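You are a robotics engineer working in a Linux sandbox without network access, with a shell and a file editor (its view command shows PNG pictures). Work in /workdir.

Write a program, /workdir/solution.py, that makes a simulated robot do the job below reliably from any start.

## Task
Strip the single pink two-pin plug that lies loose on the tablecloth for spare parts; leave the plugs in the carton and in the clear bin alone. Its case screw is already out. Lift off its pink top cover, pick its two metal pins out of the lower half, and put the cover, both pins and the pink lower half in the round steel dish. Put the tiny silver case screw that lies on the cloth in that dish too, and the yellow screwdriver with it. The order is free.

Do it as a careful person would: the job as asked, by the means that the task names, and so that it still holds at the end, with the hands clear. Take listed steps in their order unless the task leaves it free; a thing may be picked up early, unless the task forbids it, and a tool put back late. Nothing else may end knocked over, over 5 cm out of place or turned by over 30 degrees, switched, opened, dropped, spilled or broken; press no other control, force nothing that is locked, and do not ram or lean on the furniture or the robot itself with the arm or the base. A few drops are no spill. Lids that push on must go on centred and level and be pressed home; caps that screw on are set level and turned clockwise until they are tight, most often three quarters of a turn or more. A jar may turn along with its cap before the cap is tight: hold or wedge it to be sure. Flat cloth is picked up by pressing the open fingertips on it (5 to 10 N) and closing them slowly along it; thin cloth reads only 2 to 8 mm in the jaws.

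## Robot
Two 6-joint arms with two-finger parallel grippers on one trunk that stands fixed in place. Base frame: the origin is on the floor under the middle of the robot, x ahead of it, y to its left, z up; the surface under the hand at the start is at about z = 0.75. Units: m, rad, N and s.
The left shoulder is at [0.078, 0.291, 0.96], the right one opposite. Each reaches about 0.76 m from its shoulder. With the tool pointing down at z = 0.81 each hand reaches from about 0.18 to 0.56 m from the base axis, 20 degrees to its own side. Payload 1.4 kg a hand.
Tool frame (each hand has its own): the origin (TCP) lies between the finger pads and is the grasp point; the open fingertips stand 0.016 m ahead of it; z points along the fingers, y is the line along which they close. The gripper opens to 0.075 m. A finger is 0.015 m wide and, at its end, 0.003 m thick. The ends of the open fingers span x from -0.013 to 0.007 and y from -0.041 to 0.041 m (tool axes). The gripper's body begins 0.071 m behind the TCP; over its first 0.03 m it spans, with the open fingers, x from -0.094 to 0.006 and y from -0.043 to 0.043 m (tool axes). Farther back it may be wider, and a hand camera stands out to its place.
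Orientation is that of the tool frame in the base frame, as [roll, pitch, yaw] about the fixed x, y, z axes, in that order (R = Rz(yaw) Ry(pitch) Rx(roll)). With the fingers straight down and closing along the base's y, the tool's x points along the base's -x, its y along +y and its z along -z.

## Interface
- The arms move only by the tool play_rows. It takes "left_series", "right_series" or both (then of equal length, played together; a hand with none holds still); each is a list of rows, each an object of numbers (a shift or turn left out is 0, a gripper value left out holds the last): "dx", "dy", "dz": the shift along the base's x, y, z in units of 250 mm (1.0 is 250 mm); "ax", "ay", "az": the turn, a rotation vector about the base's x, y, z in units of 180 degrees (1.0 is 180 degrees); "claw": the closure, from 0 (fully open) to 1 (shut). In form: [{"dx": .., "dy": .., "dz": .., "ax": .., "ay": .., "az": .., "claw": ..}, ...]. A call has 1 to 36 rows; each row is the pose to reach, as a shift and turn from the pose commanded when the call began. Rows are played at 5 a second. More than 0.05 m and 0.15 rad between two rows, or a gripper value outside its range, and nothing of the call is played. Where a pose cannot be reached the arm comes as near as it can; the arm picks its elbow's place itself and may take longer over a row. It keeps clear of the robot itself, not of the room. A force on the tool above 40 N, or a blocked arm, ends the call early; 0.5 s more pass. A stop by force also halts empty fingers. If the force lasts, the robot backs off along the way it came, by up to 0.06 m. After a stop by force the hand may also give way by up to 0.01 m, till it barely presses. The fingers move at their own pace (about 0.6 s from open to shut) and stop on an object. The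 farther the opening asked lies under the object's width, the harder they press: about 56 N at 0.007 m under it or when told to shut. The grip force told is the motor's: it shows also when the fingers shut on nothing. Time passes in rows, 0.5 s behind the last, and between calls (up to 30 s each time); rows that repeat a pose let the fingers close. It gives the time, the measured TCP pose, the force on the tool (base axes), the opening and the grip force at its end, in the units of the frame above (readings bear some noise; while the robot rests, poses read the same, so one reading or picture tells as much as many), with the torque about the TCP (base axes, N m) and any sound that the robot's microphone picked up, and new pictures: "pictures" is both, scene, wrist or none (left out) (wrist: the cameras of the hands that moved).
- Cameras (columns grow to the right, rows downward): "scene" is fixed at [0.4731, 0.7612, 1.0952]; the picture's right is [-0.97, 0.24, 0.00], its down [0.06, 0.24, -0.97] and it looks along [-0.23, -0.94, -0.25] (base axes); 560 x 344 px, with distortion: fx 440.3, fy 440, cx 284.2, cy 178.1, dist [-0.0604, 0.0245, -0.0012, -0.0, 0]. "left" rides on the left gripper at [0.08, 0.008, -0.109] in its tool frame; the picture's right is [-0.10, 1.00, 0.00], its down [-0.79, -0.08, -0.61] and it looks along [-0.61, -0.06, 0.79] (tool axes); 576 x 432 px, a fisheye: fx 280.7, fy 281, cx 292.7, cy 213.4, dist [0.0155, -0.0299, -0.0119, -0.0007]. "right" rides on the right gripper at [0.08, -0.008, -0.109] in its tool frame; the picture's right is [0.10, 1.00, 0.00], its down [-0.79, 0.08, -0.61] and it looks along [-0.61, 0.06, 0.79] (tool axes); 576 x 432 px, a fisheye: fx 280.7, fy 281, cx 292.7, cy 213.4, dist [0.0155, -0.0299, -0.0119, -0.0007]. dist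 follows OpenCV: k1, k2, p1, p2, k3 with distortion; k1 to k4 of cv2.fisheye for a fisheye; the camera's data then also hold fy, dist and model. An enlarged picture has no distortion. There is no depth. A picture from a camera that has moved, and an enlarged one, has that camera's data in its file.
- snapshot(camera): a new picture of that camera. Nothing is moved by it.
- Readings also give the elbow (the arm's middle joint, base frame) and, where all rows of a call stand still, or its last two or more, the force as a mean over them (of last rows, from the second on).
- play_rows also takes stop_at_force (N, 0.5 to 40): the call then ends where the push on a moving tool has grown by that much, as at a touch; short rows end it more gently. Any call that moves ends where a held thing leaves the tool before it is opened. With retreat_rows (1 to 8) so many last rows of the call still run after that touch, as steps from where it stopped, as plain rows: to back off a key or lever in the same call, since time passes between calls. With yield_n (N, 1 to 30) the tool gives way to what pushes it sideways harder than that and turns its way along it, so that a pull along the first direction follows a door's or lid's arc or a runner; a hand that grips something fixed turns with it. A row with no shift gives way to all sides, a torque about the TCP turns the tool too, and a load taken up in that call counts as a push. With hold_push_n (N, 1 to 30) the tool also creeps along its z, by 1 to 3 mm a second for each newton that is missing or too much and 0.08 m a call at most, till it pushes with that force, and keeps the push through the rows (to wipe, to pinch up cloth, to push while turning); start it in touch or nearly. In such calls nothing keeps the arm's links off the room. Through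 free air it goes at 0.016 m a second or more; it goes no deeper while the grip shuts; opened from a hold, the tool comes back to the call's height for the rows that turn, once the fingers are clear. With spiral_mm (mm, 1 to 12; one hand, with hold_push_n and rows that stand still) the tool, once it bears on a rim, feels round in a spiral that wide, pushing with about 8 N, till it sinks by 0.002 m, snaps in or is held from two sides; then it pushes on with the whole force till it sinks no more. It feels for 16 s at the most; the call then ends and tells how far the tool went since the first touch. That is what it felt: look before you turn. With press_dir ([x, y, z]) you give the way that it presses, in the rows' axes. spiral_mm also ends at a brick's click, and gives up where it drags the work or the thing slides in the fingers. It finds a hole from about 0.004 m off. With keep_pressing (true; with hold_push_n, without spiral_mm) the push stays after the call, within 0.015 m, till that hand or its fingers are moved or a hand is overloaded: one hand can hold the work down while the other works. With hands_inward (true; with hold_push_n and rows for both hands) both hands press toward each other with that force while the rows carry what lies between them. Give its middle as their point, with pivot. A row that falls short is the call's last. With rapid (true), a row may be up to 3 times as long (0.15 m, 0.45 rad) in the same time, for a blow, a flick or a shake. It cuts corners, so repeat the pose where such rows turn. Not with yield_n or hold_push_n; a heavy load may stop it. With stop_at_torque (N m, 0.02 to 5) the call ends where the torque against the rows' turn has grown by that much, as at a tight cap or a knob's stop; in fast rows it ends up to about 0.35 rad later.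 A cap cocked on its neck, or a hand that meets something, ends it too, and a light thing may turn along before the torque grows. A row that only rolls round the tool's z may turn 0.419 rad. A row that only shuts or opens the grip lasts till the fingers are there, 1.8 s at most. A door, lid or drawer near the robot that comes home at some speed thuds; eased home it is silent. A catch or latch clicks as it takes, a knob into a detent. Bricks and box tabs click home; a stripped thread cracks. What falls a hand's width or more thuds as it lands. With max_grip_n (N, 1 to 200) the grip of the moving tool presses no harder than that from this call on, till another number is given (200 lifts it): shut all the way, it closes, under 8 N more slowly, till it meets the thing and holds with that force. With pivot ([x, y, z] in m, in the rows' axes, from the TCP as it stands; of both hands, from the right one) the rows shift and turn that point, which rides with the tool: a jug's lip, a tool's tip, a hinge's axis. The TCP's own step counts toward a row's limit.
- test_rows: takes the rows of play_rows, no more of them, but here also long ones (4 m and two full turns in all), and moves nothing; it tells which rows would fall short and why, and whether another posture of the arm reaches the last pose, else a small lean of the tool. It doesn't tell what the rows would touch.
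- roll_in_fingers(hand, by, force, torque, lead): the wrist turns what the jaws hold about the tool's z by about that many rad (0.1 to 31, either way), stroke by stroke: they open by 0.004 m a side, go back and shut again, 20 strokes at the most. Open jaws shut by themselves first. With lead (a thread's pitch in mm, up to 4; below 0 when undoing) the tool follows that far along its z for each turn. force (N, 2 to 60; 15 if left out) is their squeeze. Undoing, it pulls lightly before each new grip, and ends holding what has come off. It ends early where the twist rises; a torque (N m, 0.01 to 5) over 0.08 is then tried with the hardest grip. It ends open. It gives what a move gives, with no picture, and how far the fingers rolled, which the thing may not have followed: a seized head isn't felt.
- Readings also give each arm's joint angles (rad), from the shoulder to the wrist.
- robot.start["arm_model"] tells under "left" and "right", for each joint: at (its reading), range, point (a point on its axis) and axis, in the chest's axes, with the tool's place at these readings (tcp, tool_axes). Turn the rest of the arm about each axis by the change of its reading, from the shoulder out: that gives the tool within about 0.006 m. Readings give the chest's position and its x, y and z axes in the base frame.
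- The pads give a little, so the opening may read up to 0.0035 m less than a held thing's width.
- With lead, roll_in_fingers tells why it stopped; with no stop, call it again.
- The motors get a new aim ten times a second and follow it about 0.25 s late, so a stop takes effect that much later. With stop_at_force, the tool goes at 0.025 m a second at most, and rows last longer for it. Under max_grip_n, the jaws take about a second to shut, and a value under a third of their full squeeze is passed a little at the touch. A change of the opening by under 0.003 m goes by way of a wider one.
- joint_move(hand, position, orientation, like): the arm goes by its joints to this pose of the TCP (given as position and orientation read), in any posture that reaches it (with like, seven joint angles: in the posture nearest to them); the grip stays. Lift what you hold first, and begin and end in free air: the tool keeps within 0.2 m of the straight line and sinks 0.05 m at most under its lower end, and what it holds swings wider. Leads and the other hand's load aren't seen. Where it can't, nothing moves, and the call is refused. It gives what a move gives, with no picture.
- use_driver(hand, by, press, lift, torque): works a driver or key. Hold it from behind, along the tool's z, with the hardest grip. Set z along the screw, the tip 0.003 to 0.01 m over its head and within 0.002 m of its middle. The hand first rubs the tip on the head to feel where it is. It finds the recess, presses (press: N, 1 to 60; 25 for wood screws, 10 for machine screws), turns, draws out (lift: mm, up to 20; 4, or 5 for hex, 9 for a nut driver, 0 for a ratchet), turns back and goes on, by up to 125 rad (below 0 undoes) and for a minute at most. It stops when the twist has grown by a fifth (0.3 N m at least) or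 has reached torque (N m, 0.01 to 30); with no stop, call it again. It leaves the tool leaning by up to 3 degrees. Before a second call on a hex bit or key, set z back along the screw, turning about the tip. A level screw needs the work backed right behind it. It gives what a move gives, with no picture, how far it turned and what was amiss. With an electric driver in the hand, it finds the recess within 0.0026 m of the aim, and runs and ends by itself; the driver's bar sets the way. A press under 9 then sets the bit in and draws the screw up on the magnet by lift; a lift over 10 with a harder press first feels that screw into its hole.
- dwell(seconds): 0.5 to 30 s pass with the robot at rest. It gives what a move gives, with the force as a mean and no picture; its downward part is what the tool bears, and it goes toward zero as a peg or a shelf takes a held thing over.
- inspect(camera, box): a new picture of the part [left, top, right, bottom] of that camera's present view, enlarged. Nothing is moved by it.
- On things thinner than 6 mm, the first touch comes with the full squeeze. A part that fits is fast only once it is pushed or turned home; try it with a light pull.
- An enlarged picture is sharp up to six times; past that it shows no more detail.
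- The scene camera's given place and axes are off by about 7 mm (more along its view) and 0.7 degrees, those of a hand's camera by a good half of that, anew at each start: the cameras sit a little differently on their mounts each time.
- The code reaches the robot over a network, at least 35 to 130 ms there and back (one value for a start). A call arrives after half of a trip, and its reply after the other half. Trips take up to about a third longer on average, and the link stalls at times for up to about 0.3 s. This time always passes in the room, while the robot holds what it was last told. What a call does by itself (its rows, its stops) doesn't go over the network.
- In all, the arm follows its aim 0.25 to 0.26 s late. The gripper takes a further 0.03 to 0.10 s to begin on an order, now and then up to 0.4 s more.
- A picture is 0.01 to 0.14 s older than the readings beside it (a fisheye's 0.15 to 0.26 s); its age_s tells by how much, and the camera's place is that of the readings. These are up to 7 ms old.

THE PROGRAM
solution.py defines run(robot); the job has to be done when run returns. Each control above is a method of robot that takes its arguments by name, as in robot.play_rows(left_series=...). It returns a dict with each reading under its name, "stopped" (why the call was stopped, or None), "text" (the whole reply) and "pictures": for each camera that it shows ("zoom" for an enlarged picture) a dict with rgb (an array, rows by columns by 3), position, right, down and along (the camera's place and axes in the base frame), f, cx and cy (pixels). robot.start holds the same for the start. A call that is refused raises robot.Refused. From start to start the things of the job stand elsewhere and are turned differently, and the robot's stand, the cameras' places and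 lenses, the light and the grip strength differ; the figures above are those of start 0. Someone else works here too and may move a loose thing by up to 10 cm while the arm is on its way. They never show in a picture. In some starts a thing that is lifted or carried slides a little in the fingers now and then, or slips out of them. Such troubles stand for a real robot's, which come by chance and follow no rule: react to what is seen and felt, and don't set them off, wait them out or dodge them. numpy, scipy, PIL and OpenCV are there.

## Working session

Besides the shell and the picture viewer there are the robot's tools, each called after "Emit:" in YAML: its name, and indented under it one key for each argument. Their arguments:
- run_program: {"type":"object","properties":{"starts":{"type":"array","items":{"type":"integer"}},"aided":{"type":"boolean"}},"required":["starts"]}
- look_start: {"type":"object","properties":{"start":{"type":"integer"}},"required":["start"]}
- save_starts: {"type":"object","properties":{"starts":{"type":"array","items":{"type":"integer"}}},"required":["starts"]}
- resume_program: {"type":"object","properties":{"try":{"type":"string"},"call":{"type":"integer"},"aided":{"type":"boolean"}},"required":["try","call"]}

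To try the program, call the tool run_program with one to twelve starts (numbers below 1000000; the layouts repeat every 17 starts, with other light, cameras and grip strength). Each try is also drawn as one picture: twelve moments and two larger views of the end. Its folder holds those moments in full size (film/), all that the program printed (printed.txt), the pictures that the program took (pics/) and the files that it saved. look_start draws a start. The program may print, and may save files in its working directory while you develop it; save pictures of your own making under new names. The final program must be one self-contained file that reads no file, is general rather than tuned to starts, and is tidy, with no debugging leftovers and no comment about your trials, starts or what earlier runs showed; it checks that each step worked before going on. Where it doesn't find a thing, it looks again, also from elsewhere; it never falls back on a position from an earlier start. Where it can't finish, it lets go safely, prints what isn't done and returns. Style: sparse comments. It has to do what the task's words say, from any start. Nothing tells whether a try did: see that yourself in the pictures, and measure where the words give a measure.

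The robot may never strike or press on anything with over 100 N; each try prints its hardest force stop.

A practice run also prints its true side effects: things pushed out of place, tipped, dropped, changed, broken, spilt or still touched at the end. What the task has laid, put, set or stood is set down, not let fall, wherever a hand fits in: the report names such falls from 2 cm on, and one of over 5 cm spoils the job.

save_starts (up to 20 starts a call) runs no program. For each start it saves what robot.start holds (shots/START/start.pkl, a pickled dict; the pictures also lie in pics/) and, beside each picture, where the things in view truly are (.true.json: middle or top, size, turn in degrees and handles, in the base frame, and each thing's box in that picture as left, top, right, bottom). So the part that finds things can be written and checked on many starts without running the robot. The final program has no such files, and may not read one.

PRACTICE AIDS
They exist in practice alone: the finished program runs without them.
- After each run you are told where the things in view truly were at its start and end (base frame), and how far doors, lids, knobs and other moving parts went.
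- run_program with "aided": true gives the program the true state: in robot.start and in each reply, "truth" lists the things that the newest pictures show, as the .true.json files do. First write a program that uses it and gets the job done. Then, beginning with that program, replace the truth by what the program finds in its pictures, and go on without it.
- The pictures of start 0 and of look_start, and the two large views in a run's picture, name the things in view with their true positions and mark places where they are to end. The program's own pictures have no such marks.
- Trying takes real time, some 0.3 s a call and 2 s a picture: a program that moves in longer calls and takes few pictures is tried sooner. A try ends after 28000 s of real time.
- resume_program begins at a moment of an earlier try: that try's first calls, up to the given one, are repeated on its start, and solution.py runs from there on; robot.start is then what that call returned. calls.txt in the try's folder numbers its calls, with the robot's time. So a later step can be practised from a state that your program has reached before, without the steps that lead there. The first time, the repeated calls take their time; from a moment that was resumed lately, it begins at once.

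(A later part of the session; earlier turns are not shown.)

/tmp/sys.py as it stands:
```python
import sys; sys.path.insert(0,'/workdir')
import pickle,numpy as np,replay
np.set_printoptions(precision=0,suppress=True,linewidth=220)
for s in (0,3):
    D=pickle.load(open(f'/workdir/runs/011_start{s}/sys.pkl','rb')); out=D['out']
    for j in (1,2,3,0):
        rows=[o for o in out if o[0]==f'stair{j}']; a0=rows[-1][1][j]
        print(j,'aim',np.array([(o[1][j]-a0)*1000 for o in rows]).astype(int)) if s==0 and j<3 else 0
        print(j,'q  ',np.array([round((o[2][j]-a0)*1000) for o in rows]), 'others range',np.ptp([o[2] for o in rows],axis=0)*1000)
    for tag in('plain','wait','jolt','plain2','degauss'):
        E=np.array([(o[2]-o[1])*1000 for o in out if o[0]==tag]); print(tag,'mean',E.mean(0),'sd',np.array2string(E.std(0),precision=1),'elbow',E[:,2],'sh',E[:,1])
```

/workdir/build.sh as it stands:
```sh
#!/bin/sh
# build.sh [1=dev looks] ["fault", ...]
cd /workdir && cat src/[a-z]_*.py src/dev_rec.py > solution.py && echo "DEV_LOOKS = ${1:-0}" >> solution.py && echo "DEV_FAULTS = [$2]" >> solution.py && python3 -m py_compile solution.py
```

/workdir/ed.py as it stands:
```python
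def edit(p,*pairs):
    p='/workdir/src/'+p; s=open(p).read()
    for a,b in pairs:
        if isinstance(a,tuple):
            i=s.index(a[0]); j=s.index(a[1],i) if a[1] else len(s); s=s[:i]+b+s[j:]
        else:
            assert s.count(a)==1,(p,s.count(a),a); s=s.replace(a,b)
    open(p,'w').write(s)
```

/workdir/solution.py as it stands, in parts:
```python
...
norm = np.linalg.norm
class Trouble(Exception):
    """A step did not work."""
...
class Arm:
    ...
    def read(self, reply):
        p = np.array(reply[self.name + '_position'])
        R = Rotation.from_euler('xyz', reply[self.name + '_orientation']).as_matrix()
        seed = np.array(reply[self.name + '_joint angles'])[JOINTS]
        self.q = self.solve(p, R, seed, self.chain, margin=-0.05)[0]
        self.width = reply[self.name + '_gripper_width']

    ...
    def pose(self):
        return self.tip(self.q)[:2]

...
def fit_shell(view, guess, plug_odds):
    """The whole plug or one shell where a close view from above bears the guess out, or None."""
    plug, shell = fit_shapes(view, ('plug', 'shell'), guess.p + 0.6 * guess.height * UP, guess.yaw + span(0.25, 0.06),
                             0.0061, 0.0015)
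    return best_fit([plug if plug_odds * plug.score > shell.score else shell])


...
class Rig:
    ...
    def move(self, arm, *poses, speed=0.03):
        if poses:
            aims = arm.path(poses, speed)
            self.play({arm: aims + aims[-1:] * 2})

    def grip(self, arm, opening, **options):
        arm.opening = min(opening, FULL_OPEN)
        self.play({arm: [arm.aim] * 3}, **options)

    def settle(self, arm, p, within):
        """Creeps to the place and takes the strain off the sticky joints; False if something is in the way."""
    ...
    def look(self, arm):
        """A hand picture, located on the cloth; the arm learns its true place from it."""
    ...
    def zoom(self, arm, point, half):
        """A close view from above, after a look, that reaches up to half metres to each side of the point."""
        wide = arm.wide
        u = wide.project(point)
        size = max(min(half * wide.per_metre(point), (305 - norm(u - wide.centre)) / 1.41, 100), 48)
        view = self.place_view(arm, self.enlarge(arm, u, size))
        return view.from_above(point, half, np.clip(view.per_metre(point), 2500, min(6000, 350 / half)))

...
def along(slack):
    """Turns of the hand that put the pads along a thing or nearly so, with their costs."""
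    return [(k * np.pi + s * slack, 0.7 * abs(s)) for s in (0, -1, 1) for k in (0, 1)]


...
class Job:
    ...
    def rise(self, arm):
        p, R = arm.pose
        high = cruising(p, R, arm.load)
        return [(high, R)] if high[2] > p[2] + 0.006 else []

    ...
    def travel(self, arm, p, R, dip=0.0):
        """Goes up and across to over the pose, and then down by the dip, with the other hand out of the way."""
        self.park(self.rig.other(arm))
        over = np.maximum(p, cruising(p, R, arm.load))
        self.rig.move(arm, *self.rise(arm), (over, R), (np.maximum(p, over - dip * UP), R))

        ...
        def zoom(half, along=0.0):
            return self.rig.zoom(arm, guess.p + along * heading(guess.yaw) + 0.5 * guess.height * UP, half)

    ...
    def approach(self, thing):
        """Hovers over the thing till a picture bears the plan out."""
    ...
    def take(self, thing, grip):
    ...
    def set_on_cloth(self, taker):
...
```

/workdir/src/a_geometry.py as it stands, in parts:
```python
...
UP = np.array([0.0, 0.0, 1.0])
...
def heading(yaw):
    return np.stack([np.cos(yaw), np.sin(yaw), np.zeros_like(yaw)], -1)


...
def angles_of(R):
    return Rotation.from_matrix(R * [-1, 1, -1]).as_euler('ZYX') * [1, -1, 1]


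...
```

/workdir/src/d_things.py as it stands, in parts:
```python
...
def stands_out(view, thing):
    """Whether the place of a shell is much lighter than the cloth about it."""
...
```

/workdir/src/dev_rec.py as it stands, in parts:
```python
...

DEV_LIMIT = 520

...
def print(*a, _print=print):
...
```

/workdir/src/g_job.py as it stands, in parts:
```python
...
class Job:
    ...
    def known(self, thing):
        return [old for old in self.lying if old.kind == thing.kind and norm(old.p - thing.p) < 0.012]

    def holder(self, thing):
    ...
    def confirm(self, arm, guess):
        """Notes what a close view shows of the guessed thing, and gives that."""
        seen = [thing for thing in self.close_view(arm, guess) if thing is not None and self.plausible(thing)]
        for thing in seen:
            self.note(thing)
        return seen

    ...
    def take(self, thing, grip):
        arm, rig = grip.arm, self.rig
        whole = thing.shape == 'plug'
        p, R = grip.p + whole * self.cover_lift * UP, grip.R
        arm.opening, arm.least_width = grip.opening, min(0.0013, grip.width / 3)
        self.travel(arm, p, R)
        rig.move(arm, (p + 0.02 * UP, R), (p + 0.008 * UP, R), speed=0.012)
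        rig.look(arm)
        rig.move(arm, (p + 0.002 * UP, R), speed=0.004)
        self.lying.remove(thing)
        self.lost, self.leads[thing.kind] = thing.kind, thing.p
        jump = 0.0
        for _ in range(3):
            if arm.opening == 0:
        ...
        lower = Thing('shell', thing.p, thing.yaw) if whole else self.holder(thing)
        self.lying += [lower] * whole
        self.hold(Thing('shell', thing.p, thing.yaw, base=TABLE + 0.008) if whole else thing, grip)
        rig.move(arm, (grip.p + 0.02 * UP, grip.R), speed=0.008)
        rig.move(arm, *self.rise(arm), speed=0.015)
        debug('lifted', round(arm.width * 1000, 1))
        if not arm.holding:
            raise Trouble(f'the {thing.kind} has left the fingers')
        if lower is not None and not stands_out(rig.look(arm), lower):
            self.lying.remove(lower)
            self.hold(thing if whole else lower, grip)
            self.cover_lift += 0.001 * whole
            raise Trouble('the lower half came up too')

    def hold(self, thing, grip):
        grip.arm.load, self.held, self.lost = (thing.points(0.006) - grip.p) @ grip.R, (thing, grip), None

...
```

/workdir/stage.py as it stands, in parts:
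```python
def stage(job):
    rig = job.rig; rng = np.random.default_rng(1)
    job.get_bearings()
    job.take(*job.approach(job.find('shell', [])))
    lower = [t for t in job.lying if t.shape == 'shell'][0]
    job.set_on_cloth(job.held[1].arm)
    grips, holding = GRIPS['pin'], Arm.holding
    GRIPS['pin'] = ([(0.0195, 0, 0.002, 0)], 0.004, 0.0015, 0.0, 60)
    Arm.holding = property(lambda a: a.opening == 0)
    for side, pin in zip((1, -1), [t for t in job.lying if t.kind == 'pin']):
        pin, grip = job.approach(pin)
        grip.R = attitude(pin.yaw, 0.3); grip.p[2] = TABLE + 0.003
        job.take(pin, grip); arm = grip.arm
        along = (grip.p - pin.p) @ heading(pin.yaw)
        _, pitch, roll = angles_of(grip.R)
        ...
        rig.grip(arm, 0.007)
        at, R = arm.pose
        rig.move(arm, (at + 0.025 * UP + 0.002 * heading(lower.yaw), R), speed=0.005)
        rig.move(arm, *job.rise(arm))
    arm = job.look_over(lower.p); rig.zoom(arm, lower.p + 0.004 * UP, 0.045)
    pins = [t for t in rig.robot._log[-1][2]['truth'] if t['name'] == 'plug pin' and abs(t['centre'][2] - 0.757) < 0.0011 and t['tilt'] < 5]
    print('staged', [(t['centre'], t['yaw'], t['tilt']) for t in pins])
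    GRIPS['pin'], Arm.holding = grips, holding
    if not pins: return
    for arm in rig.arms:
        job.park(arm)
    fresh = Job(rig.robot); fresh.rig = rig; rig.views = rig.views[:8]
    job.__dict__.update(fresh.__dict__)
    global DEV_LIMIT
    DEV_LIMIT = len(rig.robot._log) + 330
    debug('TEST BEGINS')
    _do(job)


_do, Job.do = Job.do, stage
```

View /tmp/pv.png

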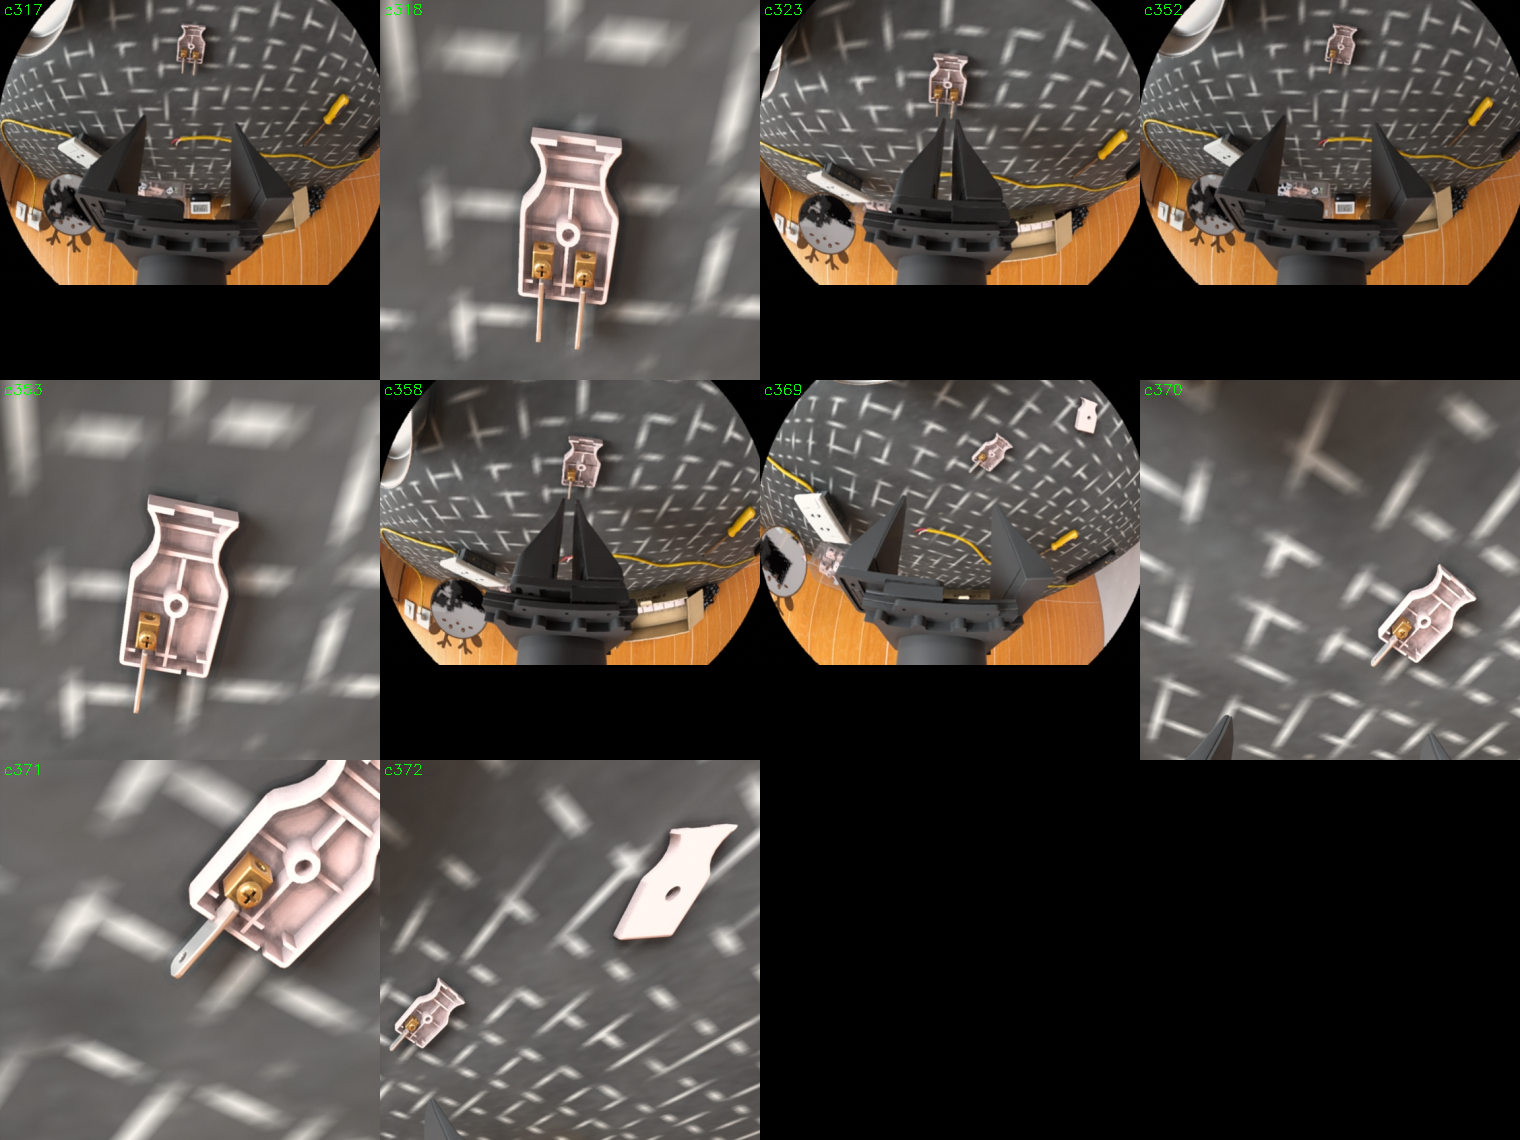

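```bash
cd /workdir && python3 - <<'E'
from ed import edit
edit('g_job.py',
("""        return [old for old in self.lying if old.kind == thing.kind and norm(old.p - thing.p) < 0.012]
""","""        near = 0.006 if thing.shape == 'seated pin' else 0.012
        return [old for old in self.lying if old.kind == thing.kind and norm(old.p - thing.p) < near]
"""),
("""        arm.opening, arm.least_width = grip.opening, min(0.0013, grip.width / 3)
""","""        # A blade is too thin to show in the width of the jaws; pictures tell whether it came along.
        arm.opening, arm.least_width = grip.opening, -np.inf if thing.shape == 'seated pin' else 0.0013
"""),
("""        if lower is not None and not stands_out(rig.look(arm), lower):
            self.lying.remove(lower)
            self.hold(thing if whole else lower, grip)
            self.cover_lift += 0.001 * whole
            raise Trouble('the lower half came up too')
""","""        if lower is not None:
            self.check_parted(thing, grip, lower)

    def check_parted(self, thing, grip, lower):
        \"\"\"Makes sure that the cover or a pin has come away from the lower half.\"\"\"
        whole = thing.shape == 'plug'
        if not stands_out(self.rig.look(grip.arm), lower):
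            self.lying.remove(lower)
            self.hold(thing if whole else lower, grip)
            self.cover_lift += 0.001 * whole
            raise Trouble('the lower half came up too')
        seen = [] if whole else self.confirm(grip.arm, lower)
        if any(norm((pin.p - seen[0].p) @ seen[0].R - (thing.p - lower.p) @ lower.R) < 0.006 for pin in seen[1:]):
            grip.arm.load = self.held = None
            raise Trouble('the pin has stayed in the lower half')
"""))
E
./build.sh 0; cat stage.py >> solution.py; sed -i 's/^DEV_LIMIT = 520/DEV_LIMIT = 600/' solution.py; python3 -c "import ast;ast.parse(open('solution.py').read())"; grep -n "DEV_LIMIT" solution.py; sed -n 186,300p src/d_things.py
```

```text
1786:DEV_LIMIT = 600
1830:            if len(self._log) > DEV_LIMIT: raise TimeoutError('dev call limit')
1962:    global DEV_LIMIT
1963:    DEV_LIMIT = len(rig.robot._log) + 330
def stands_out(view, thing):
    """Whether the place of a shell is much lighter than the cloth about it."""
    def redness(points):
        return np.median(sample(view.rgb, view.project(points[view.sees(points)]))[:, 0])

    top = thing.p + grid(span(0.019, 0.001), span(0.008, 0.001), [0.006]) @ thing.R.T
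    about = thing.p + np.r_[0.032 * CIRCLE[:, 0], 0.038 * CIRCLE[:, 0], 0.044 * CIRCLE[:, 0]]
    debug('stands out', view.sees(top).sum(), view.sees(top).any() and redness(top) / redness(about))
    return view.sees(top).sum() > 20 and redness(top) > 1.35 * redness(about)


def find_handles(view, allowed):
    """Yellow handles in a wide picture, which seldom shows at which end the shaft is."""
    above, (red, green, blue) = near_part(view, TABLE + 0.0085)
    inner = cv2.erode(above.clear, disc(2), borderValue=0)
    found = []
    for patch in patches((above.clear > 0) & (blue < 0.55 * green) & (green > 0.6 * red) & (red > 0.9), 5, 2):
        middle, yaw, length, width = axis_of(points_of(above, patch, TABLE + 0.0085))
        handle_sized = 0.052 < length < 0.08 and 0.014 < width < 0.03 and patch.sum() > 680
        if handle_sized and inner[patch].all() and allowed(middle):
            found.append(Thing('screwdriver', middle, yaw, 1 / (1 + view.slope(middle))))
    return found


def find_shaft(view, handle):
    """The screwdriver with its shaft at the end where a close view from above shows it, or None."""
    fit, = fit_shapes(view, ['screwdriver'], handle.p + 0.01 * UP, handle.yaw + span(0.07, 0.015), 0.0021, 0.001)
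    debug('shaft', round(fit.score, 2))
    return Thing('screwdriver', handle.p, fit.yaw) if fit.score > 0.27 else None


def sharp_spots(view):
    """Small sharp patches in a close view from above, as (mask, whether seen whole)."""
    mm = view.per_metre(view.ground(view.size / 2)) * 1e-3
    sharp = view.sharpness()[0] * cv2.erode(view.clear, disc(2))
    dense = blur(sharp, 0.5 * mm)
    level = 0.06 + 3 * blur(np.minimum(sharp, 0.15), 12 * mm)
    standing_out = blur(dense, 0.6 * mm) > 1.6 * level
    inner = cv2.erode(view.clear, disc(mm + 2), borderValue=0)
    return [(spot, inner[spot].all()) for spot in patches(dense > level, 1.2 * mm, 0)
            if spot.sum() > 4 * mm * mm and standing_out[spot].any()
            and np.ptp(np.argwhere(spot), axis=0).max() < 70 * mm]


def lies_there(view, thing, others):
    """Whether a close view from above shows sharp edges at the thing's place that are not the others'."""
    points = points_of(view, view.sharpness()[0] * cv2.erode(view.clear, disc(2)) > 0.25, thing.p[2] + 0.004)[::3]
    own = np.all([thing.distance(points) < 0.025] + [other.distance(points) > 0.004 for other in others], 0)
    debug('lies there', round(3 * own.sum() / view.per_metre(thing.p) ** 2 * 1e6))
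    return 3 * own.sum() / view.per_metre(thing.p) ** 2 > 12e-6


def fit_upright_screw(view, spot, base):
    heads = np.unique(np.round(points_of(view, spot, base + 0.014) / 0.0005), axis=0) * 0.0005
    slope, away = view.slope(heads.mean(0)) + 0.01, np.arctan2(*(heads.mean(0) - view.t)[1::-1])
    near = CIRCLE[::2][CIRCLE[::2, :, 0].mean(1) < 0]
    rings = [near * radius + z * UP for radius, z in ((0.0026, 0.013), (0.0021, 0.0143), (-0.0024, 0.0143))]
    shank = [trace([(0, y, 0), (0, y, max(0.013 - 0.003 / slope, 0.001))], 0.0006 / slope) for y in (-0.0012, 0.0012)]
    guesses = np.c_[heads[:, :2], np.full(len(heads), away)]
    return fit_lines(view, 'upright screw', np.concatenate(rings + shank), guesses, [0.0005, 0.0005, 0.01], base)


def find_in_dish(view, shapes):
    """The best fit of one of the shapes, or None. The steel mirrors colours, so only sharp edges count here."""
    per_metre = view.per_metre(view.ground(view.size / 2, FLOOR))
    sharp = np.float32(view.sharpness()[0] * cv2.erode(view.clear, disc(2)) > 0.2)
    if sharp.sum() < 4e-6 * per_metre ** 2:
        return None
    fits = []
    for shape in shapes:
        _, size, _, _, height = SHAPES[shape][0]
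        rich = cv2.filter2D(sharp, -1, np.float32(disc((size + 0.003) * per_metre)))
        spot, step = rich > 0.5 * rich.max(), 0.002 if size > 0.01 else 0.0008
        if shape == 'upright screw':
            fits.append(fit_upright_screw(view, spot, FLOOR))
        else:
            places = np.unique(np.round(points_of(view, spot, FLOOR + 0.6 * height)[:, :2] / step), axis=0) * step
            guesses = np.array([(x, y, yaw) for x, y in places for yaw in np.arange(0, 2 * np.pi, 0.07)])
            fits.append(fit_lines(view, shape, OUTLINES[shape], guesses, [step, step, 0.07], FLOOR))
    debug('outline', [(fit.shape, round(fit.score, 2), fit.p) for fit in fits])
    return best_fit(fits)


def find_small(view):
    """The pins and screws on the cloth in a close view from above."""
    if not view.clear.any():
        return []
    rgb = blur(view.rgb.astype(np.float32), 1.5) + 4
    red, green, blue = np.moveaxis(rgb / np.median(rgb[view.clear > 0], 0), -1, 0)
    brassy = (blue < 0.62 * red) & (green > 0.6 * red) & (blue < 0.8 * green)
    mm = view.per_metre(view.ground(view.size / 2)) * 1e-3
    for patch in patches(brassy, mm, mm):
        brassy &= ~patch | (np.ptp(np.argwhere(patch), axis=0).max() < 25 * mm)
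    spots, groups = sharp_spots(view), []
    middles = np.array([np.argwhere(spot).mean(0) for spot, _ in spots])
    for (spot, whole), at in zip(spots, middles):
        crowded = (norm(middles - at, axis=1) < 20 * mm).sum() > 3
        if crowded:
            continue
        filled = cv2.morphologyEx(spot.astype(np.uint8), cv2.MORPH_CLOSE, disc(3 * mm)) > 0
        blocks = [block for block in patches(filled & brassy, mm, 1.8 * mm) if 28 < block.sum() / mm ** 2 < 150]
        middle, yaw, length, width = axis_of(points_of(view, spot, TABLE + 0.004))
        groups += [fit_shapes(view, ('pin', 'flat pin'), points_of(view, block, TABLE + 0.005).mean(0),
                              np.arange(0, np.pi, 0.05), 0.0017, 0.0008) for block in blocks]
        if whole and not blocks and length < 0.03 and width < 0.011:
            groups.append([fit_upright_screw(view, spot, TABLE),
                           *fit_shapes(view, ['screw'], middle, yaw + span(0.21, 0.1), 0.0031, 0.0006)])
    debug('small?', [([(fit.shape, round(fit.score, 2)) for fit in fits], fits[0].p) for fits in groups])
    return [best_fit(fits) for fits in groups if best_fit(fits)]
```

```bash
cd /workdir && python3 - <<'E'
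s=open('stage.py').read()
s=s.replace("""    job.set_on_cloth(job.held[1].arm)
    grips""","""    first, first_grip = job.held
    job.set_on_cloth(job.held[1].arm)
    grips""")
s=s.replace("""    if not pins: return
""","""    if not pins: return
    cover = max([t for t in job.lying if t.shape == 'shell'], key=lambda t: norm(t.p - lower.p))
    cover, grip = job.approach(cover)
    if grip.arm is first_grip.arm:
        grip.R = cover.R @ first.R.T @ first_grip.R
        job.take(cover, grip); arm = grip.arm
        for k in range(3):
            change = lower.R @ cover.R.T
            local = (grip.p - cover.p) @ cover.R * [1, 0, 1]
            p, R = lower.p + lower.R @ local + 0.0085 * UP, change @ grip.R
            if k < 2:
                job.travel(arm, p - 0.03 * heading(angles_of(R)[0]) * (k == 0) * -1, R, dip=0.0)
                rig.look(arm)
                if k == 0: lower = fit_shell(rig.zoom(arm, lower.p + 0.004 * UP, 0.045), lower, 0) or lower
        rig.move(arm, (p + 0.012 * UP, R), speed=0.01)
        rig.look(arm)
        rig.settle(arm, p + 0.004 * UP, 0.0004)
        rig.settle(arm, p - 0.0005 * UP, 0.0005)
        arm.load = job.held = None
        rig.grip(arm, 0.04)
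        rig.move(arm, (arm.pose[0] + 0.02 * UP, R), speed=0.005)
        rig.move(arm, *job.rise(arm))
        rig.look(arm); rig.zoom(arm, lower.p + 0.004 * UP, 0.045)
        print('cover back', [(t['name'], t['centre'], t['yaw'], t['tilt']) for t in rig.robot._log[-1][2]['truth'] if t['name'] in ('plug cover', 'upper-row plug', 'plug pin')])
""").replace("+ 330","+ 400")
open('stage.py','w').write(s)
E
./build.sh 0; cat stage.py >> solution.py; sed -i 's/^DEV_LIMIT = 520/DEV_LIMIT = 560/' solution.py; python3 -c "import ast;ast.parse(open('solution.py').read())"; sed -n 1,60p src/a_geometry.py | grep -n -A8 "def attitude\|def angles_of"
```

```text
43:def attitude(yaw, pitch=0.0, roll=0.0):
44-    """Tool axes with the fingers down; a positive pitch leans the fingertips out along the yaw."""
45-    angles = np.stack(np.broadcast_arrays(yaw, -np.asarray(pitch), roll), -1)
46-    return Rotation.from_euler('ZYX', angles).as_matrix() * [-1, 1, -1]
47-
48-
49:def angles_of(R):
50-    return Rotation.from_matrix(R * [-1, 1, -1]).as_euler('ZYX') * [1, -1, 1]
51-
52-
53-def blur(image, sigma):
54-    return cv2.GaussianBlur(image, (0, 0), sigma)
55-
56-
57-def disc(radius):
```

```bash
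cd /workdir && sed -i 's/p - 0.03 \* heading(angles_of(R)\[0\]) \* (k == 0) \* -1, R, dip=0.0/p, R/' stage.py && ./build.sh 0; cat stage.py >> solution.py; sed -i 's/^DEV_LIMIT = 520/DEV_LIMIT = 560/' solution.py; python3 -c "import ast;ast.parse(open('solution.py').read())"; grep -n "job.travel" stage.py
```

```text
22:            job.travel(arm, seat(), R, dip=0.03)
56:                job.travel(arm, p, R)
```

Emit:
run_program:
  starts: [10,44,61,78]
  aided: true

```text
start 10: the program ran to its end; ended at 589 s after 456 calls; force stops 0; side effects: none; picture: runs/035_start10/film.png
truly, at the start (base frame, m): plug cover middle [0.488, -0.05, 0.762], turned -90.0 degrees; parts dish top [0.388, -0.222, 0.764], turned -56.0 degrees; plug pin middle [0.439, -0.045, 0.754], turned -160.0 degrees; plug pin middle [0.376, -0.062, 0.754], turned -129.0 degrees; upper-row plug middle [0.488, -0.05, 0.754], turned -90.0 degrees; yellow screwdriver middle [0.583, 0.181, 0.759], turned -4.0 degrees; steel parts dish middle [0.388, -0.222, 0.771], turned -56.0 degrees; socket box middle [0.7, -0.242, 0.769], turned -62.0 degrees
truly, at the end (base frame, m): plug cover middle [0.406, -0.195, 0.768], turned -121.0 degrees; parts dish top [0.388, -0.222, 0.764], turned -56.0 degrees; plug pin middle [0.401, -0.248, 0.768], turned -87.0 degrees; plug pin middle [0.42, -0.237, 0.768], turned -94.0 degrees; upper-row plug middle [0.36, -0.243, 0.768], turned -125.0 degrees; yellow screwdriver middle [0.395, -0.233, 0.784], turned -51.0 degrees; terminal screw middle [0.391, -0.248, 0.772], turned to 0.0 degrees (shut 720.0, open 0.0); terminal screw middle [0.41, -0.236, 0.772], turned to 0.0 degrees (shut 720.0, open 0.0); steel parts dish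 middle [0.388, -0.222, 0.771], turned -56.0 degrees
truly, parts that move: terminal screw turns from 720 (shut) to 0 (open) degrees: 0 at the start, 0 to 0 on the way, 0 at the end; red wire root turns from -90 (shut) to 90 (open) degrees: -0 at the start, -0 to -0 on the way, -0 at the end; wide carton flap turns from 0 (shut) to 120 (open) degrees: 214 at the start, 214 to 214 on the way, 214 at the end; carton lock tab turns from 0 (shut) to 120 (open) degrees: 165 at the start, 165 to 165 on the way, 165 at the end; terminal screw turns from 720 (shut) to 0 (open) degrees: 0 at the start, 0 to 0 on the way, 0 at the end; terminal screw turns from 720 (shut) to 0 (open) degrees: 0 at the start, 0 to 0 on the way, 0 at the end; previous channel key slides from 0 (shut) to 1 (open) mm: -0 at the start, -0 to -0 on the way, -0 at the end; next channel key slides from 0 (shut) to 1 (open) mm: -0 at the start, -0 to -0 on the way, -0 at the end
[c173] staged [([0.507, -0.044, 0.757], -92.0, 0), ([0.507, -0.057, 0.757], -91.0, 0)]
[c220] cover back [('plug cover', [0.485, -0.051, 0.762], -91.0, 0), ('plug pin', [0.507, -0.044, 0.757], -92.0, 0), ('plug pin', [0.507, -0.057, 0.757], -91.0, 0), ('u
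[c456] Everything is in the dish.

start 44: the program ran to its end; ended at 893 s after 719 calls; force stops 0; side effects: none; picture: runs/035_start44/film.png
truly, at the start (base frame, m): plug cover middle [0.488, -0.05, 0.762], turned -90.0 degrees; parts dish top [0.388, -0.222, 0.764], turned -56.0 degrees; plug pin middle [0.439, -0.045, 0.754], turned -160.0 degrees; plug pin middle [0.376, -0.062, 0.754], turned -129.0 degrees; upper-row plug middle [0.488, -0.05, 0.754], turned -90.0 degrees; yellow screwdriver middle [0.583, 0.181, 0.759], turned -4.0 degrees; steel parts dish middle [0.388, -0.222, 0.771], turned -56.0 degrees
truly, at the end (base frame, m): plug cover middle [0.362, -0.242, 0.768], turned -135.0 degrees; parts dish top [0.388, -0.222, 0.764], turned -56.0 degrees; plug pin middle [0.401, -0.25, 0.766], turned -158.0 degrees; plug pin middle [0.415, -0.235, 0.768], turned -57.0 degrees; upper-row plug middle [0.405, -0.197, 0.768], turned -129.0 degrees; yellow screwdriver middle [0.396, -0.233, 0.784], turned -49.0 degrees; terminal screw middle [0.393, -0.257, 0.767], turned to 0.0 degrees (shut 720.0, open 0.0); terminal screw middle [0.407, -0.24, 0.772], turned to 0.0 degrees (shut 720.0, open 0.0); steel parts dish middle [0.388, -0.222, 0.771], turned -56.0 degrees; remote control middle [0.579, 0.42, 0.761], turned -92.0 degrees
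truly, parts that move: terminal screw turns from 720 (shut) to 0 (open) degrees: 0 at the start, 0 to 0 on the way, 0 at the end; wide carton flap turns from 0 (shut) to 120 (open) degrees: 214 at the start, 214 to 214 on the way, 214 at the end; carton lock tab turns from 0 (shut) to 120 (open) degrees: 165 at the start, 165 to 165 on the way, 165 at the end; volume down key slides from 0 (shut) to 1 (open) mm: -0 at the start, -0 to -0 on the way, -0 at the end; terminal screw turns from 720 (shut) to 0 (open) degrees: 0 at the start, 0 to 0 on the way, 0 at the end; terminal screw turns from 720 (shut) to 0 (open) degrees: 0 at the start, 0 to 0 on the way, 0 at the end; previous channel key slides from 0 (shut) to 1 (open) mm: -0 at the start, -0 to -0 on the way, -0 at the end; next channel key slides from 0 (shut) to 1 (open) mm: -0 at the start, -0 to -0 on the way, -0 at the end
[c296] staged [([0.507, -0.048, 0.757], -93.0, 0), ([0.506, -0.06, 0.757], -93.0, 0)]
[c347] cover back [('plug cover', [0.488, -0.051, 0.763], -93.0, 4), ('plug pin', [0.507, -0.047, 0.757], -93.0, 0), ('plug pin', [0.507, -0.06, 0.757], -93.0, 0), ('up
[c529] the pin is out of reach
[c719] Everything is in the dish.

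start 61: the program ran to its end; ended at 889 s after 710 calls; force stops 0; side effects: none; picture: runs/035_start61/film.png
truly, at the start (base frame, m): plug cover middle [0.488, -0.05, 0.762], turned -90.0 degrees; parts dish top [0.388, -0.222, 0.764], turned -56.0 degrees; plug pin middle [0.439, -0.045, 0.754], turned -160.0 degrees; plug pin middle [0.376, -0.062, 0.754], turned -129.0 degrees; upper-row plug middle [0.488, -0.05, 0.754], turned -90.0 degrees; yellow screwdriver middle [0.583, 0.181, 0.759], turned -4.0 degrees; steel parts dish middle [0.388, -0.222, 0.771], turned -56.0 degrees
truly, at the end (base frame, m): plug cover middle [0.489, -0.05, 0.763], turned -91.0 degrees; parts dish top [0.388, -0.222, 0.764], turned -56.0 degrees; upper-row plug middle [0.484, -0.051, 0.754], turned -92.0 degrees; case screw middle [0.393, -0.227, 0.771], turned 27.0 degrees; yellow screwdriver middle [0.583, 0.181, 0.759], turned -4.0 degrees; steel parts dish middle [0.388, -0.222, 0.771], turned -56.0 degrees; socket box middle [0.7, -0.242, 0.769], turned -62.0 degrees; previous channel key middle [0.583, 0.407, 0.772], slid to -0.0 (shut 0.0, open 0.001); remote control middle [0.578, 0.42, 0.761], turned -92.0 degrees; volume down key middle [0.584, 0.433, 0.772], slid to -0.0 (shut 0.0, open 0.001); carton lock tab middle [0.823, 0.12, 0.803], turned to 165.0 degrees (shut 0.0, open 120.0); handled pink plug middle [0.881, -0.115, 0.762], turned -34.0 degrees; handled pink plug middle [0.883, -0.165, 0.772], turned -93.0 degrees; narrow carton flap middle [0.89, 0.059, 0.865], turned to 103.0 degrees (shut 0.0, open 120.0); handled pink plug middle [0.885, -0.207, 0.762], turned -97.0 degrees; new pink plug middle [0.862, 0.172, 0.803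], turned -58.0 degrees
truly, parts that move: terminal screw turns from 720 (shut) to 0 (open) degrees: 0 at the start, 0 to 0 on the way, 0 at the end; wide carton flap turns from 0 (shut) to 120 (open) degrees: 214 at the start, 214 to 214 on the way, 214 at the end; carton lock tab turns from 0 (shut) to 120 (open) degrees: 165 at the start, 165 to 165 on the way, 165 at the end; terminal screw turns from 720 (shut) to 0 (open) degrees: 0 at the start, 0 to 0 on the way, 0 at the end; terminal screw turns from 720 (shut) to 0 (open) degrees: 0 at the start, 0 to 0 on the way, 0 at the end; previous channel key slides from 0 (shut) to 1 (open) mm: -0 at the start, -0 to -0 on the way, -0 at the end; next channel key slides from 0 (shut) to 1 (open) mm: -0 at the start, -0 to -0 on the way, -0 at the end; volume down key slides from 0 (shut) to 1 (open) mm: -0 at the start, -0 to -0 on the way, -0 at the end
[c262] staged [([0.508, -0.046, 0.757], -92.0, 0), ([0.507, -0.058, 0.757], -91.0, 0)]
[c308] cover back [('plug cover', [0.489, -0.05, 0.763], -91.0, 4), ('plug pin', [0.507, -0.046, 0.757], -92.0, 0), ('plug pin', [0.506, -0.058, 0.757], -92.0, 0), ('up
[c710] solution.py", line 1767, in do
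    self.put_away(kind, searches)
    ~~~~~~~~~~~~~^^^^^^^^^^^^^^^^
  File "solution.py", line 1716, in put_away
    se

start 78: the program ran to its end; ended at 954 s after 668 calls; force stops 0; side effects: none; picture: runs/035_start78/film.png
truly, at the start (base frame, m): plug cover middle [0.488, -0.05, 0.762], turned -90.0 degrees; parts dish top [0.388, -0.222, 0.764], turned -56.0 degrees; plug pin middle [0.439, -0.045, 0.754], turned -160.0 degrees; plug pin middle [0.376, -0.062, 0.754], turned -129.0 degrees; upper-row plug middle [0.488, -0.05, 0.754], turned -90.0 degrees; yellow screwdriver middle [0.583, 0.181, 0.759], turned -4.0 degrees; steel parts dish middle [0.388, -0.222, 0.771], turned -56.0 degrees
truly, at the end (base frame, m): plug cover middle [0.492, -0.049, 0.763], turned -90.0 degrees; parts dish top [0.388, -0.222, 0.764], turned -56.0 degrees; plug pin middle [0.51, -0.044, 0.757], turned -90.0 degrees; plug pin middle [0.51, -0.057, 0.757], turned -92.0 degrees; upper-row plug middle [0.488, -0.051, 0.754], turned -91.0 degrees; case screw middle [0.393, -0.227, 0.771], turned 30.0 degrees; yellow screwdriver middle [0.583, 0.181, 0.759], turned -4.0 degrees; stripped lead end middle [0.657, -0.054, 0.753], turned -75.0 degrees; red wire root middle [0.66, -0.065, 0.753], turned to -0.0 degrees (shut -90.0, open 90.0); white wire root middle [0.665, -0.063, 0.753], turned to 0.0 degrees (shut -90.0, open 90.0); red wire middle [0.67, -0.073, 0.753], turned to -0.0 degrees (shut -90.0, open 90.0); white wire middle [0.677, -0.066, 0.753], turned to -0.0 degrees (shut -90.0, open 90.0); steel parts dish middle [0.388, -0.222, 0.771], turned -56.0 degrees; socket box middle [0.7, -0.242, 0.769], turned -62.0 degrees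; previous channel key middle [0.583, 0.407, 0.772], slid to -0.0 (shut 0.0, open 0.001); remote control middle [0.579, 0.42, 0.761], turned -92.0 degrees
truly, parts that move: terminal screw turns from 720 (shut) to 0 (open) degrees: 0 at the start, 0 to 0 on the way, 0 at the end; wide carton flap turns from 0 (shut) to 120 (open) degrees: 214 at the start, 214 to 214 on the way, 214 at the end; carton lock tab turns from 0 (shut) to 120 (open) degrees: 165 at the start, 165 to 165 on the way, 165 at the end; terminal screw turns from 720 (shut) to 0 (open) degrees: 0 at the start, 0 to 0 on the way, 0 at the end; terminal screw turns from 720 (shut) to 0 (open) degrees: 0 at the start, 0 to 0 on the way, 0 at the end; previous channel key slides from 0 (shut) to 1 (open) mm: -0 at the start, -0 to -0 on the way, -0 at the end; next channel key slides from 0 (shut) to 1 (open) mm: -0 at the start, -0 to -0 on the way, -0 at the end; volume down key slides from 0 (shut) to 1 (open) mm: -0 at the start, -0 to -0 on the way, -0 at the end
[c209] staged [([0.51, -0.045, 0.757], -90.0, 0), ([0.509, -0.057, 0.757], -92.0, 0)]
[c266] cover back [('plug cover', [0.492, -0.049, 0.763], -90.0, 4), ('plug pin', [0.51, -0.044, 0.757], -90.0, 0), ('plug pin', [0.51, -0.057, 0.757], -92.0, 0), ('upp
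[c668]    ~~~~~~~~~~~^^^^^^^^^^^^^^^^^^^^^^^^^^^^^^^^^^^^^^^^
  File "solution.py", line 1456, in search
    arm, done = self.look_over((cells[near < 0.09].m
```

```bash
cd /workdir; for r in 035_start10 035_start44 035_start61 035_start78; do echo == $r; awk '/TEST BEGINS/{f=1} f' runs/$r/debug.txt | grep -E 'closed|blade\?|grip plan|shell\?|noted|TEST' | cut -c1-150 | head -42; done
```

```text
== 035_start10
[c221 p62] TEST BEGINS
[c226 p65] noted screwdriver [0.535 0.191 0.75 ] 357 1.0
[c231 p67] shell? 0.39 0.29 [ 0.48  -0.044  0.75 ] [ 0.483 -0.041  0.75 ]
[c231 p67] blade? 0.51 [1.853 0.448 4.5  ] 0.01
[c231 p67] blade? 0.5 [1.522 0.704 4.5  ] -0.01
[c231 p67] noted plug [ 0.48  -0.044  0.75 ] 360 0.39
[c231 p67] noted seated pin [ 0.492 -0.05   0.752] 361 0.51
[c231 p67] noted seated pin [ 0.492 -0.037  0.752] 359 0.5
[c239 p73] noted upright screw [0.384 0.094 0.75 ] 90 0.67
[c239 p73] grip plan screwdriver [1.8, inf] left [0.539 0.19  0.754] [-3. 23. -0.] 0.033
[c239 p73] grip plan upright screw [1.8, 0.4] right [0.385 0.095 0.756] [57. 17.  0.] 0.021
[c243 p75] noted upright screw [0.383 0.094 0.75 ] 60 0.63
[c243 p75] grip plan upright screw [1.8, 0.4] right [0.384 0.095 0.756] [44. 17. -0.] 0.021
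[c253 p76] closed 3.9 off [-0.076 -0.801  0.284]
[c270 p79] grip plan plug [1.9, 0.3] right [ 0.486 -0.044  0.763] [ 0. 11.  0.] 0.044
[c274 p81] shell? 0.47 0.4 [ 0.48  -0.044  0.75 ] [ 0.483 -0.044  0.75 ]
[c274 p81] blade? 0.64 [2.02  0.251 4.5  ] 0.01
[c274 p81] blade? 0.48 [1.599 0.651 4.5  ] -0.02
[c274 p81] noted plug [ 0.48  -0.044  0.75 ] 360 0.47
[c274 p81] noted seated pin [ 0.492 -0.05   0.752] 360 0.64
[c274 p81] noted seated pin [ 0.492 -0.037  0.752] 359 0.48
[c274 p81] grip plan plug [1.9, 0.3] right [ 0.486 -0.044  0.763] [-0. 11.  0.] 0.044
[c286 p82] closed 27.2 off [ 0.728 -0.561 -0.825]
[c310 p86] grip plan seated pin [6.9, 5.5] right [ 0.513 -0.037  0.756] [-1. 17.  0.] 0.0085
[c314 p88] shell? 0.3 0.57 [ 0.475 -0.044  0.75 ] [ 0.48  -0.045  0.75 ]
[c314 p88] blade? 0.61 [ 1.466 -0.689  4.5  ] 0.04
[c314 p88] blade? 0.64 [ 0.735 -1.357  4.5  ] 0.07
[c314 p88] noted shell [ 0.48  -0.045  0.75 ] 356 0.57
[c314 p88] noted seated pin [ 0.491 -0.053  0.752] 358 0.61
[c314 p88] noted seated pin [ 0.491 -0.041  0.752] 360 0.64
[c314 p88] grip plan seated pin [7.0, 5.5] right [ 0.513 -0.041  0.756] [ 0. 17.  0.] 0.0085
[c326 p89] closed 0.5 off [0.555 0.428 0.735]
[c331 p91] shell? 0.35 0.56 [ 0.471 -0.047  0.75 ] [ 0.476 -0.048  0.75 ]
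[c331 p91] blade? 0.65 [ 1.53  -0.484  4.5  ] 0.04
[c331 p91] blade? 0.09 [-2.33   1.326  4.5  ] 0.03
[c331 p91] noted shell [ 0.476 -0.048  0.75 ] 354 0.56
[c331 p91] noted seated pin [ 0.488 -0.056  0.752] 356 0.65
[c347 p94] grip plan seated pin [7.4, 5.5] right [ 0.509 -0.057  0.756] [-4. 17.  0.] 0.0085
[c351 p96] shell? 0.31 0.55 [ 0.472 -0.049  0.75 ] [ 0.476 -0.048  0.75 ]
[c351 p96] blade? 0.61 [ 1.466 -0.548  4.5  ] 0.04
[c351 p96] blade? 0.15 [1.573 1.776 4.5  ] 0.11
[c351 p96] noted shell [ 0.476 -0.048  0.75 ] 354 0.55
== 035_start44
[c348 p86] TEST BEGINS
[c353 p89] noted screwdriver [0.535 0.191 0.75 ] 357 1.0
[c358 p91] shell? 0.4 0.31 [ 0.484 -0.044  0.75 ] [ 0.479 -0.045  0.75 ]
[c358 p91] blade? 0.35 [ 1.48  -1.717  4.5  ] -0.01
[c358 p91] blade? 0.22 [ 1.546 -2.468  4.5  ] 0.01
[c358 p91] noted plug [ 0.484 -0.044  0.75 ] -1 0.4
[c371 p102] noted upright screw [0.384 0.094 0.75 ] 92 0.58
[c462 p162] noted flat pin [0.161 0.044 0.75 ] 225 0.32
[c498 p181] grip plan screwdriver [1.8, inf] left [0.539 0.191 0.754] [-3. 23. -0.] 0.033
[c498 p181] grip plan upright screw [1.8, 0.4] right [0.385 0.096 0.756] [59. 17.  0.] 0.021
[c502 p183] noted upright screw [0.383 0.094 0.75 ] 62 0.58
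[c502 p183] grip plan upright screw [1.8, 0.4] right [0.384 0.095 0.756] [46. 17.  0.] 0.021
[c512 p184] closed 4.3 off [ 0.258 -0.599  1.003]
[c529 p187] grip plan flat pin [inf, inf] left [0.161 0.043 0.754] [-135.  -17.   -6.] 0.025
[c529 p187] grip plan flat pin [inf, inf] left [0.161 0.043 0.754] [-135.  -17.   -6.] 0.025
[c529 p187] grip plan flat pin [inf, inf] left [0.161 0.043 0.754] [-135.  -17.   -6.] 0.025
[c529 p187] grip plan flat pin [inf, inf] left [0.161 0.043 0.754] [-135.  -17.   -6.] 0.025
[c529 p187] grip plan flat pin [inf, inf] left [0.161 0.043 0.754] [-135.  -17.   -6.] 0.025
[c529 p187] grip plan flat pin [inf, inf] left [0.161 0.043 0.754] [-135.  -17.   -6.] 0.025
[c529 p187] grip plan flat pin [inf, inf] left [0.161 0.043 0.754] [-135.  -17.   -6.] 0.025
[c529 p187] grip plan flat pin [inf, inf] left [0.161 0.043 0.754] [-135.  -17.   -6.] 0.025
[c529 p187] grip plan flat pin [inf, inf] left [0.161 0.043 0.754] [-135.  -17.   -6.] 0.025
[c529 p187] grip plan plug [2.0, 0.3] right [ 0.49  -0.044  0.763] [-1. 11. -0.] 0.044
[c533 p189] shell? 0.41 0.36 [ 0.484 -0.044  0.75 ] [ 0.486 -0.044  0.75 ]
[c533 p189] blade? 0.39 [ 1.039 -1.38   4.5  ] 0.01
[c533 p189] blade? 0.24 [ 1.914 -2.356  4.5  ] 0.04
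[c533 p189] noted plug [ 0.484 -0.044  0.75 ] -2 0.41
[c533 p189] noted seated pin [ 0.496 -0.052  0.752] -1 0.39
[c533 p189] grip plan plug [2.0, 0.3] right [ 0.49  -0.044  0.763] [-2. 11.  0.] 0.044
[c544 p190] closed 27.1 off [0.288 0.039 2.178]
[c550 p190] closed 27.2 off [ 0.024 -0.708 -0.408]
[c576 p194] grip plan seated pin [7.4, 5.5] right [ 0.517 -0.053  0.756] [-1. 17.  0.] 0.0085
[c580 p196] shell? 0.42 0.55 [ 0.475 -0.046  0.75 ] [ 0.479 -0.045  0.75 ]
[c580 p196] blade? 0.71 [2.453 0.03  4.5  ] 0.02
[c580 p196] blade? 0.46 [ 1.134 -0.323  4.5  ] 0.01
[c580 p196] noted shell [ 0.479 -0.045  0.75 ] -2 0.55
[c580 p196] noted seated pin [ 0.492 -0.052  0.752] -1 0.71
[c580 p196] noted seated pin [ 0.491 -0.04   0.752] -2 0.46
[c580 p196] grip plan seated pin [7.4, 5.5] right [ 0.513 -0.053  0.756] [-1. 17.  0.] 0.0085
[c591 p197] closed 0.4 off [-1.692 -1.885 -1.262]
[c596 p199] shell? 0.34 0.55 [ 0.474 -0.049  0.75 ] [ 0.479 -0.047  0.75 ]
[c596 p199] blade? 0.05 [-0.302 -1.15   4.5  ] 0.09
== 035_start61
[c309 p93] TEST BEGINS
[c314 p96] noted screwdriver [0.535 0.191 0.75 ] 357 1.0
[c319 p98] shell? 0.33 0.3 [ 0.484 -0.043  0.75 ] [ 0.487 -0.041  0.75 ]
[c319 p98] blade? 0.26 [-1.424 -2.952  4.5  ] 0.01
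[c319 p98] blade? 0.21 [ 1.687 -2.681  4.5  ] -0.03
[c319 p98] noted plug [ 0.484 -0.043  0.75 ] 2 0.33
[c327 p104] noted upright screw [0.384 0.094 0.75 ] 93 0.62
[c483 p207] grip plan screwdriver [1.8, inf] left [0.539 0.191 0.754] [-3. 23.  0.] 0.033
[c483 p207] grip plan upright screw [1.8, 0.4] right [0.385 0.095 0.756] [42. 17.  0.] 0.021
[c488 p209] noted upright screw [0.383 0.094 0.75 ] 47 0.65
[c488 p209] grip plan upright screw [1.8, 0.4] right [0.384 0.095 0.756] [47. 17.  0.] 0.021
[c498 p210] closed 4.3 off [-0.173 -1.843 -0.571]
[c709 p332] grip plan plug [2.0, 0.3] right [ 0.49  -0.042  0.763] [ 2. 11.  0.] 0.044
== 035_start78
[c267 p68] TEST BEGINS
[c273 p71] noted screwdriver [0.535 0.191 0.75 ] 357 1.0
[c278 p73] shell? 0.24 0.32 [ 0.485 -0.043  0.75 ] [ 0.491 -0.039  0.75 ]
[c278 p73] blade? 0.1 [ 0.972 -1.027  4.5  ] -0.09
[c278 p73] blade? 0.07 [ 2.378 -2.722  4.5  ] 0.05
[c278 p73] noted shell [ 0.491 -0.039  0.75 ] 2 0.32
[c441 p126] noted upright screw [0.384 0.093 0.75 ] 98 0.62
[c442 p127] noted upright screw [0.384 0.093 0.75 ] 97 0.63
[c576 p207] grip plan screwdriver [1.8, inf] left [0.539 0.19  0.754] [-3. 23.  0.] 0.033
[c576 p207] grip plan upright screw [1.8, 0.4] right [0.385 0.095 0.756] [46. 17.  0.] 0.021
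[c580 p209] noted upright screw [0.383 0.094 0.75 ] 47 0.66
[c580 p209] grip plan upright screw [1.8, 0.4] right [0.384 0.095 0.756] [47. 17. -0.] 0.021
[c591 p210] closed 4.4 off [-0.262 -0.894 -1.633]
```

```bash
cd /workdir && python3 pv.py 035_start44 4 360 459-462 && cp /tmp/pv.png /tmp/a.png && python3 pv.py 035_start10 4 360 274 314 331 450-456 && python3 -c "
import cv2,numpy as np
a,b=cv2.imread('/tmp/a.png'),cv2.imread('/tmp/pv.png'); cv2.imwrite('/tmp/pv.png',np.vstack([a,b]))"
```

```text
[459, 460, 461, 462]
[274, 314, 331]
```

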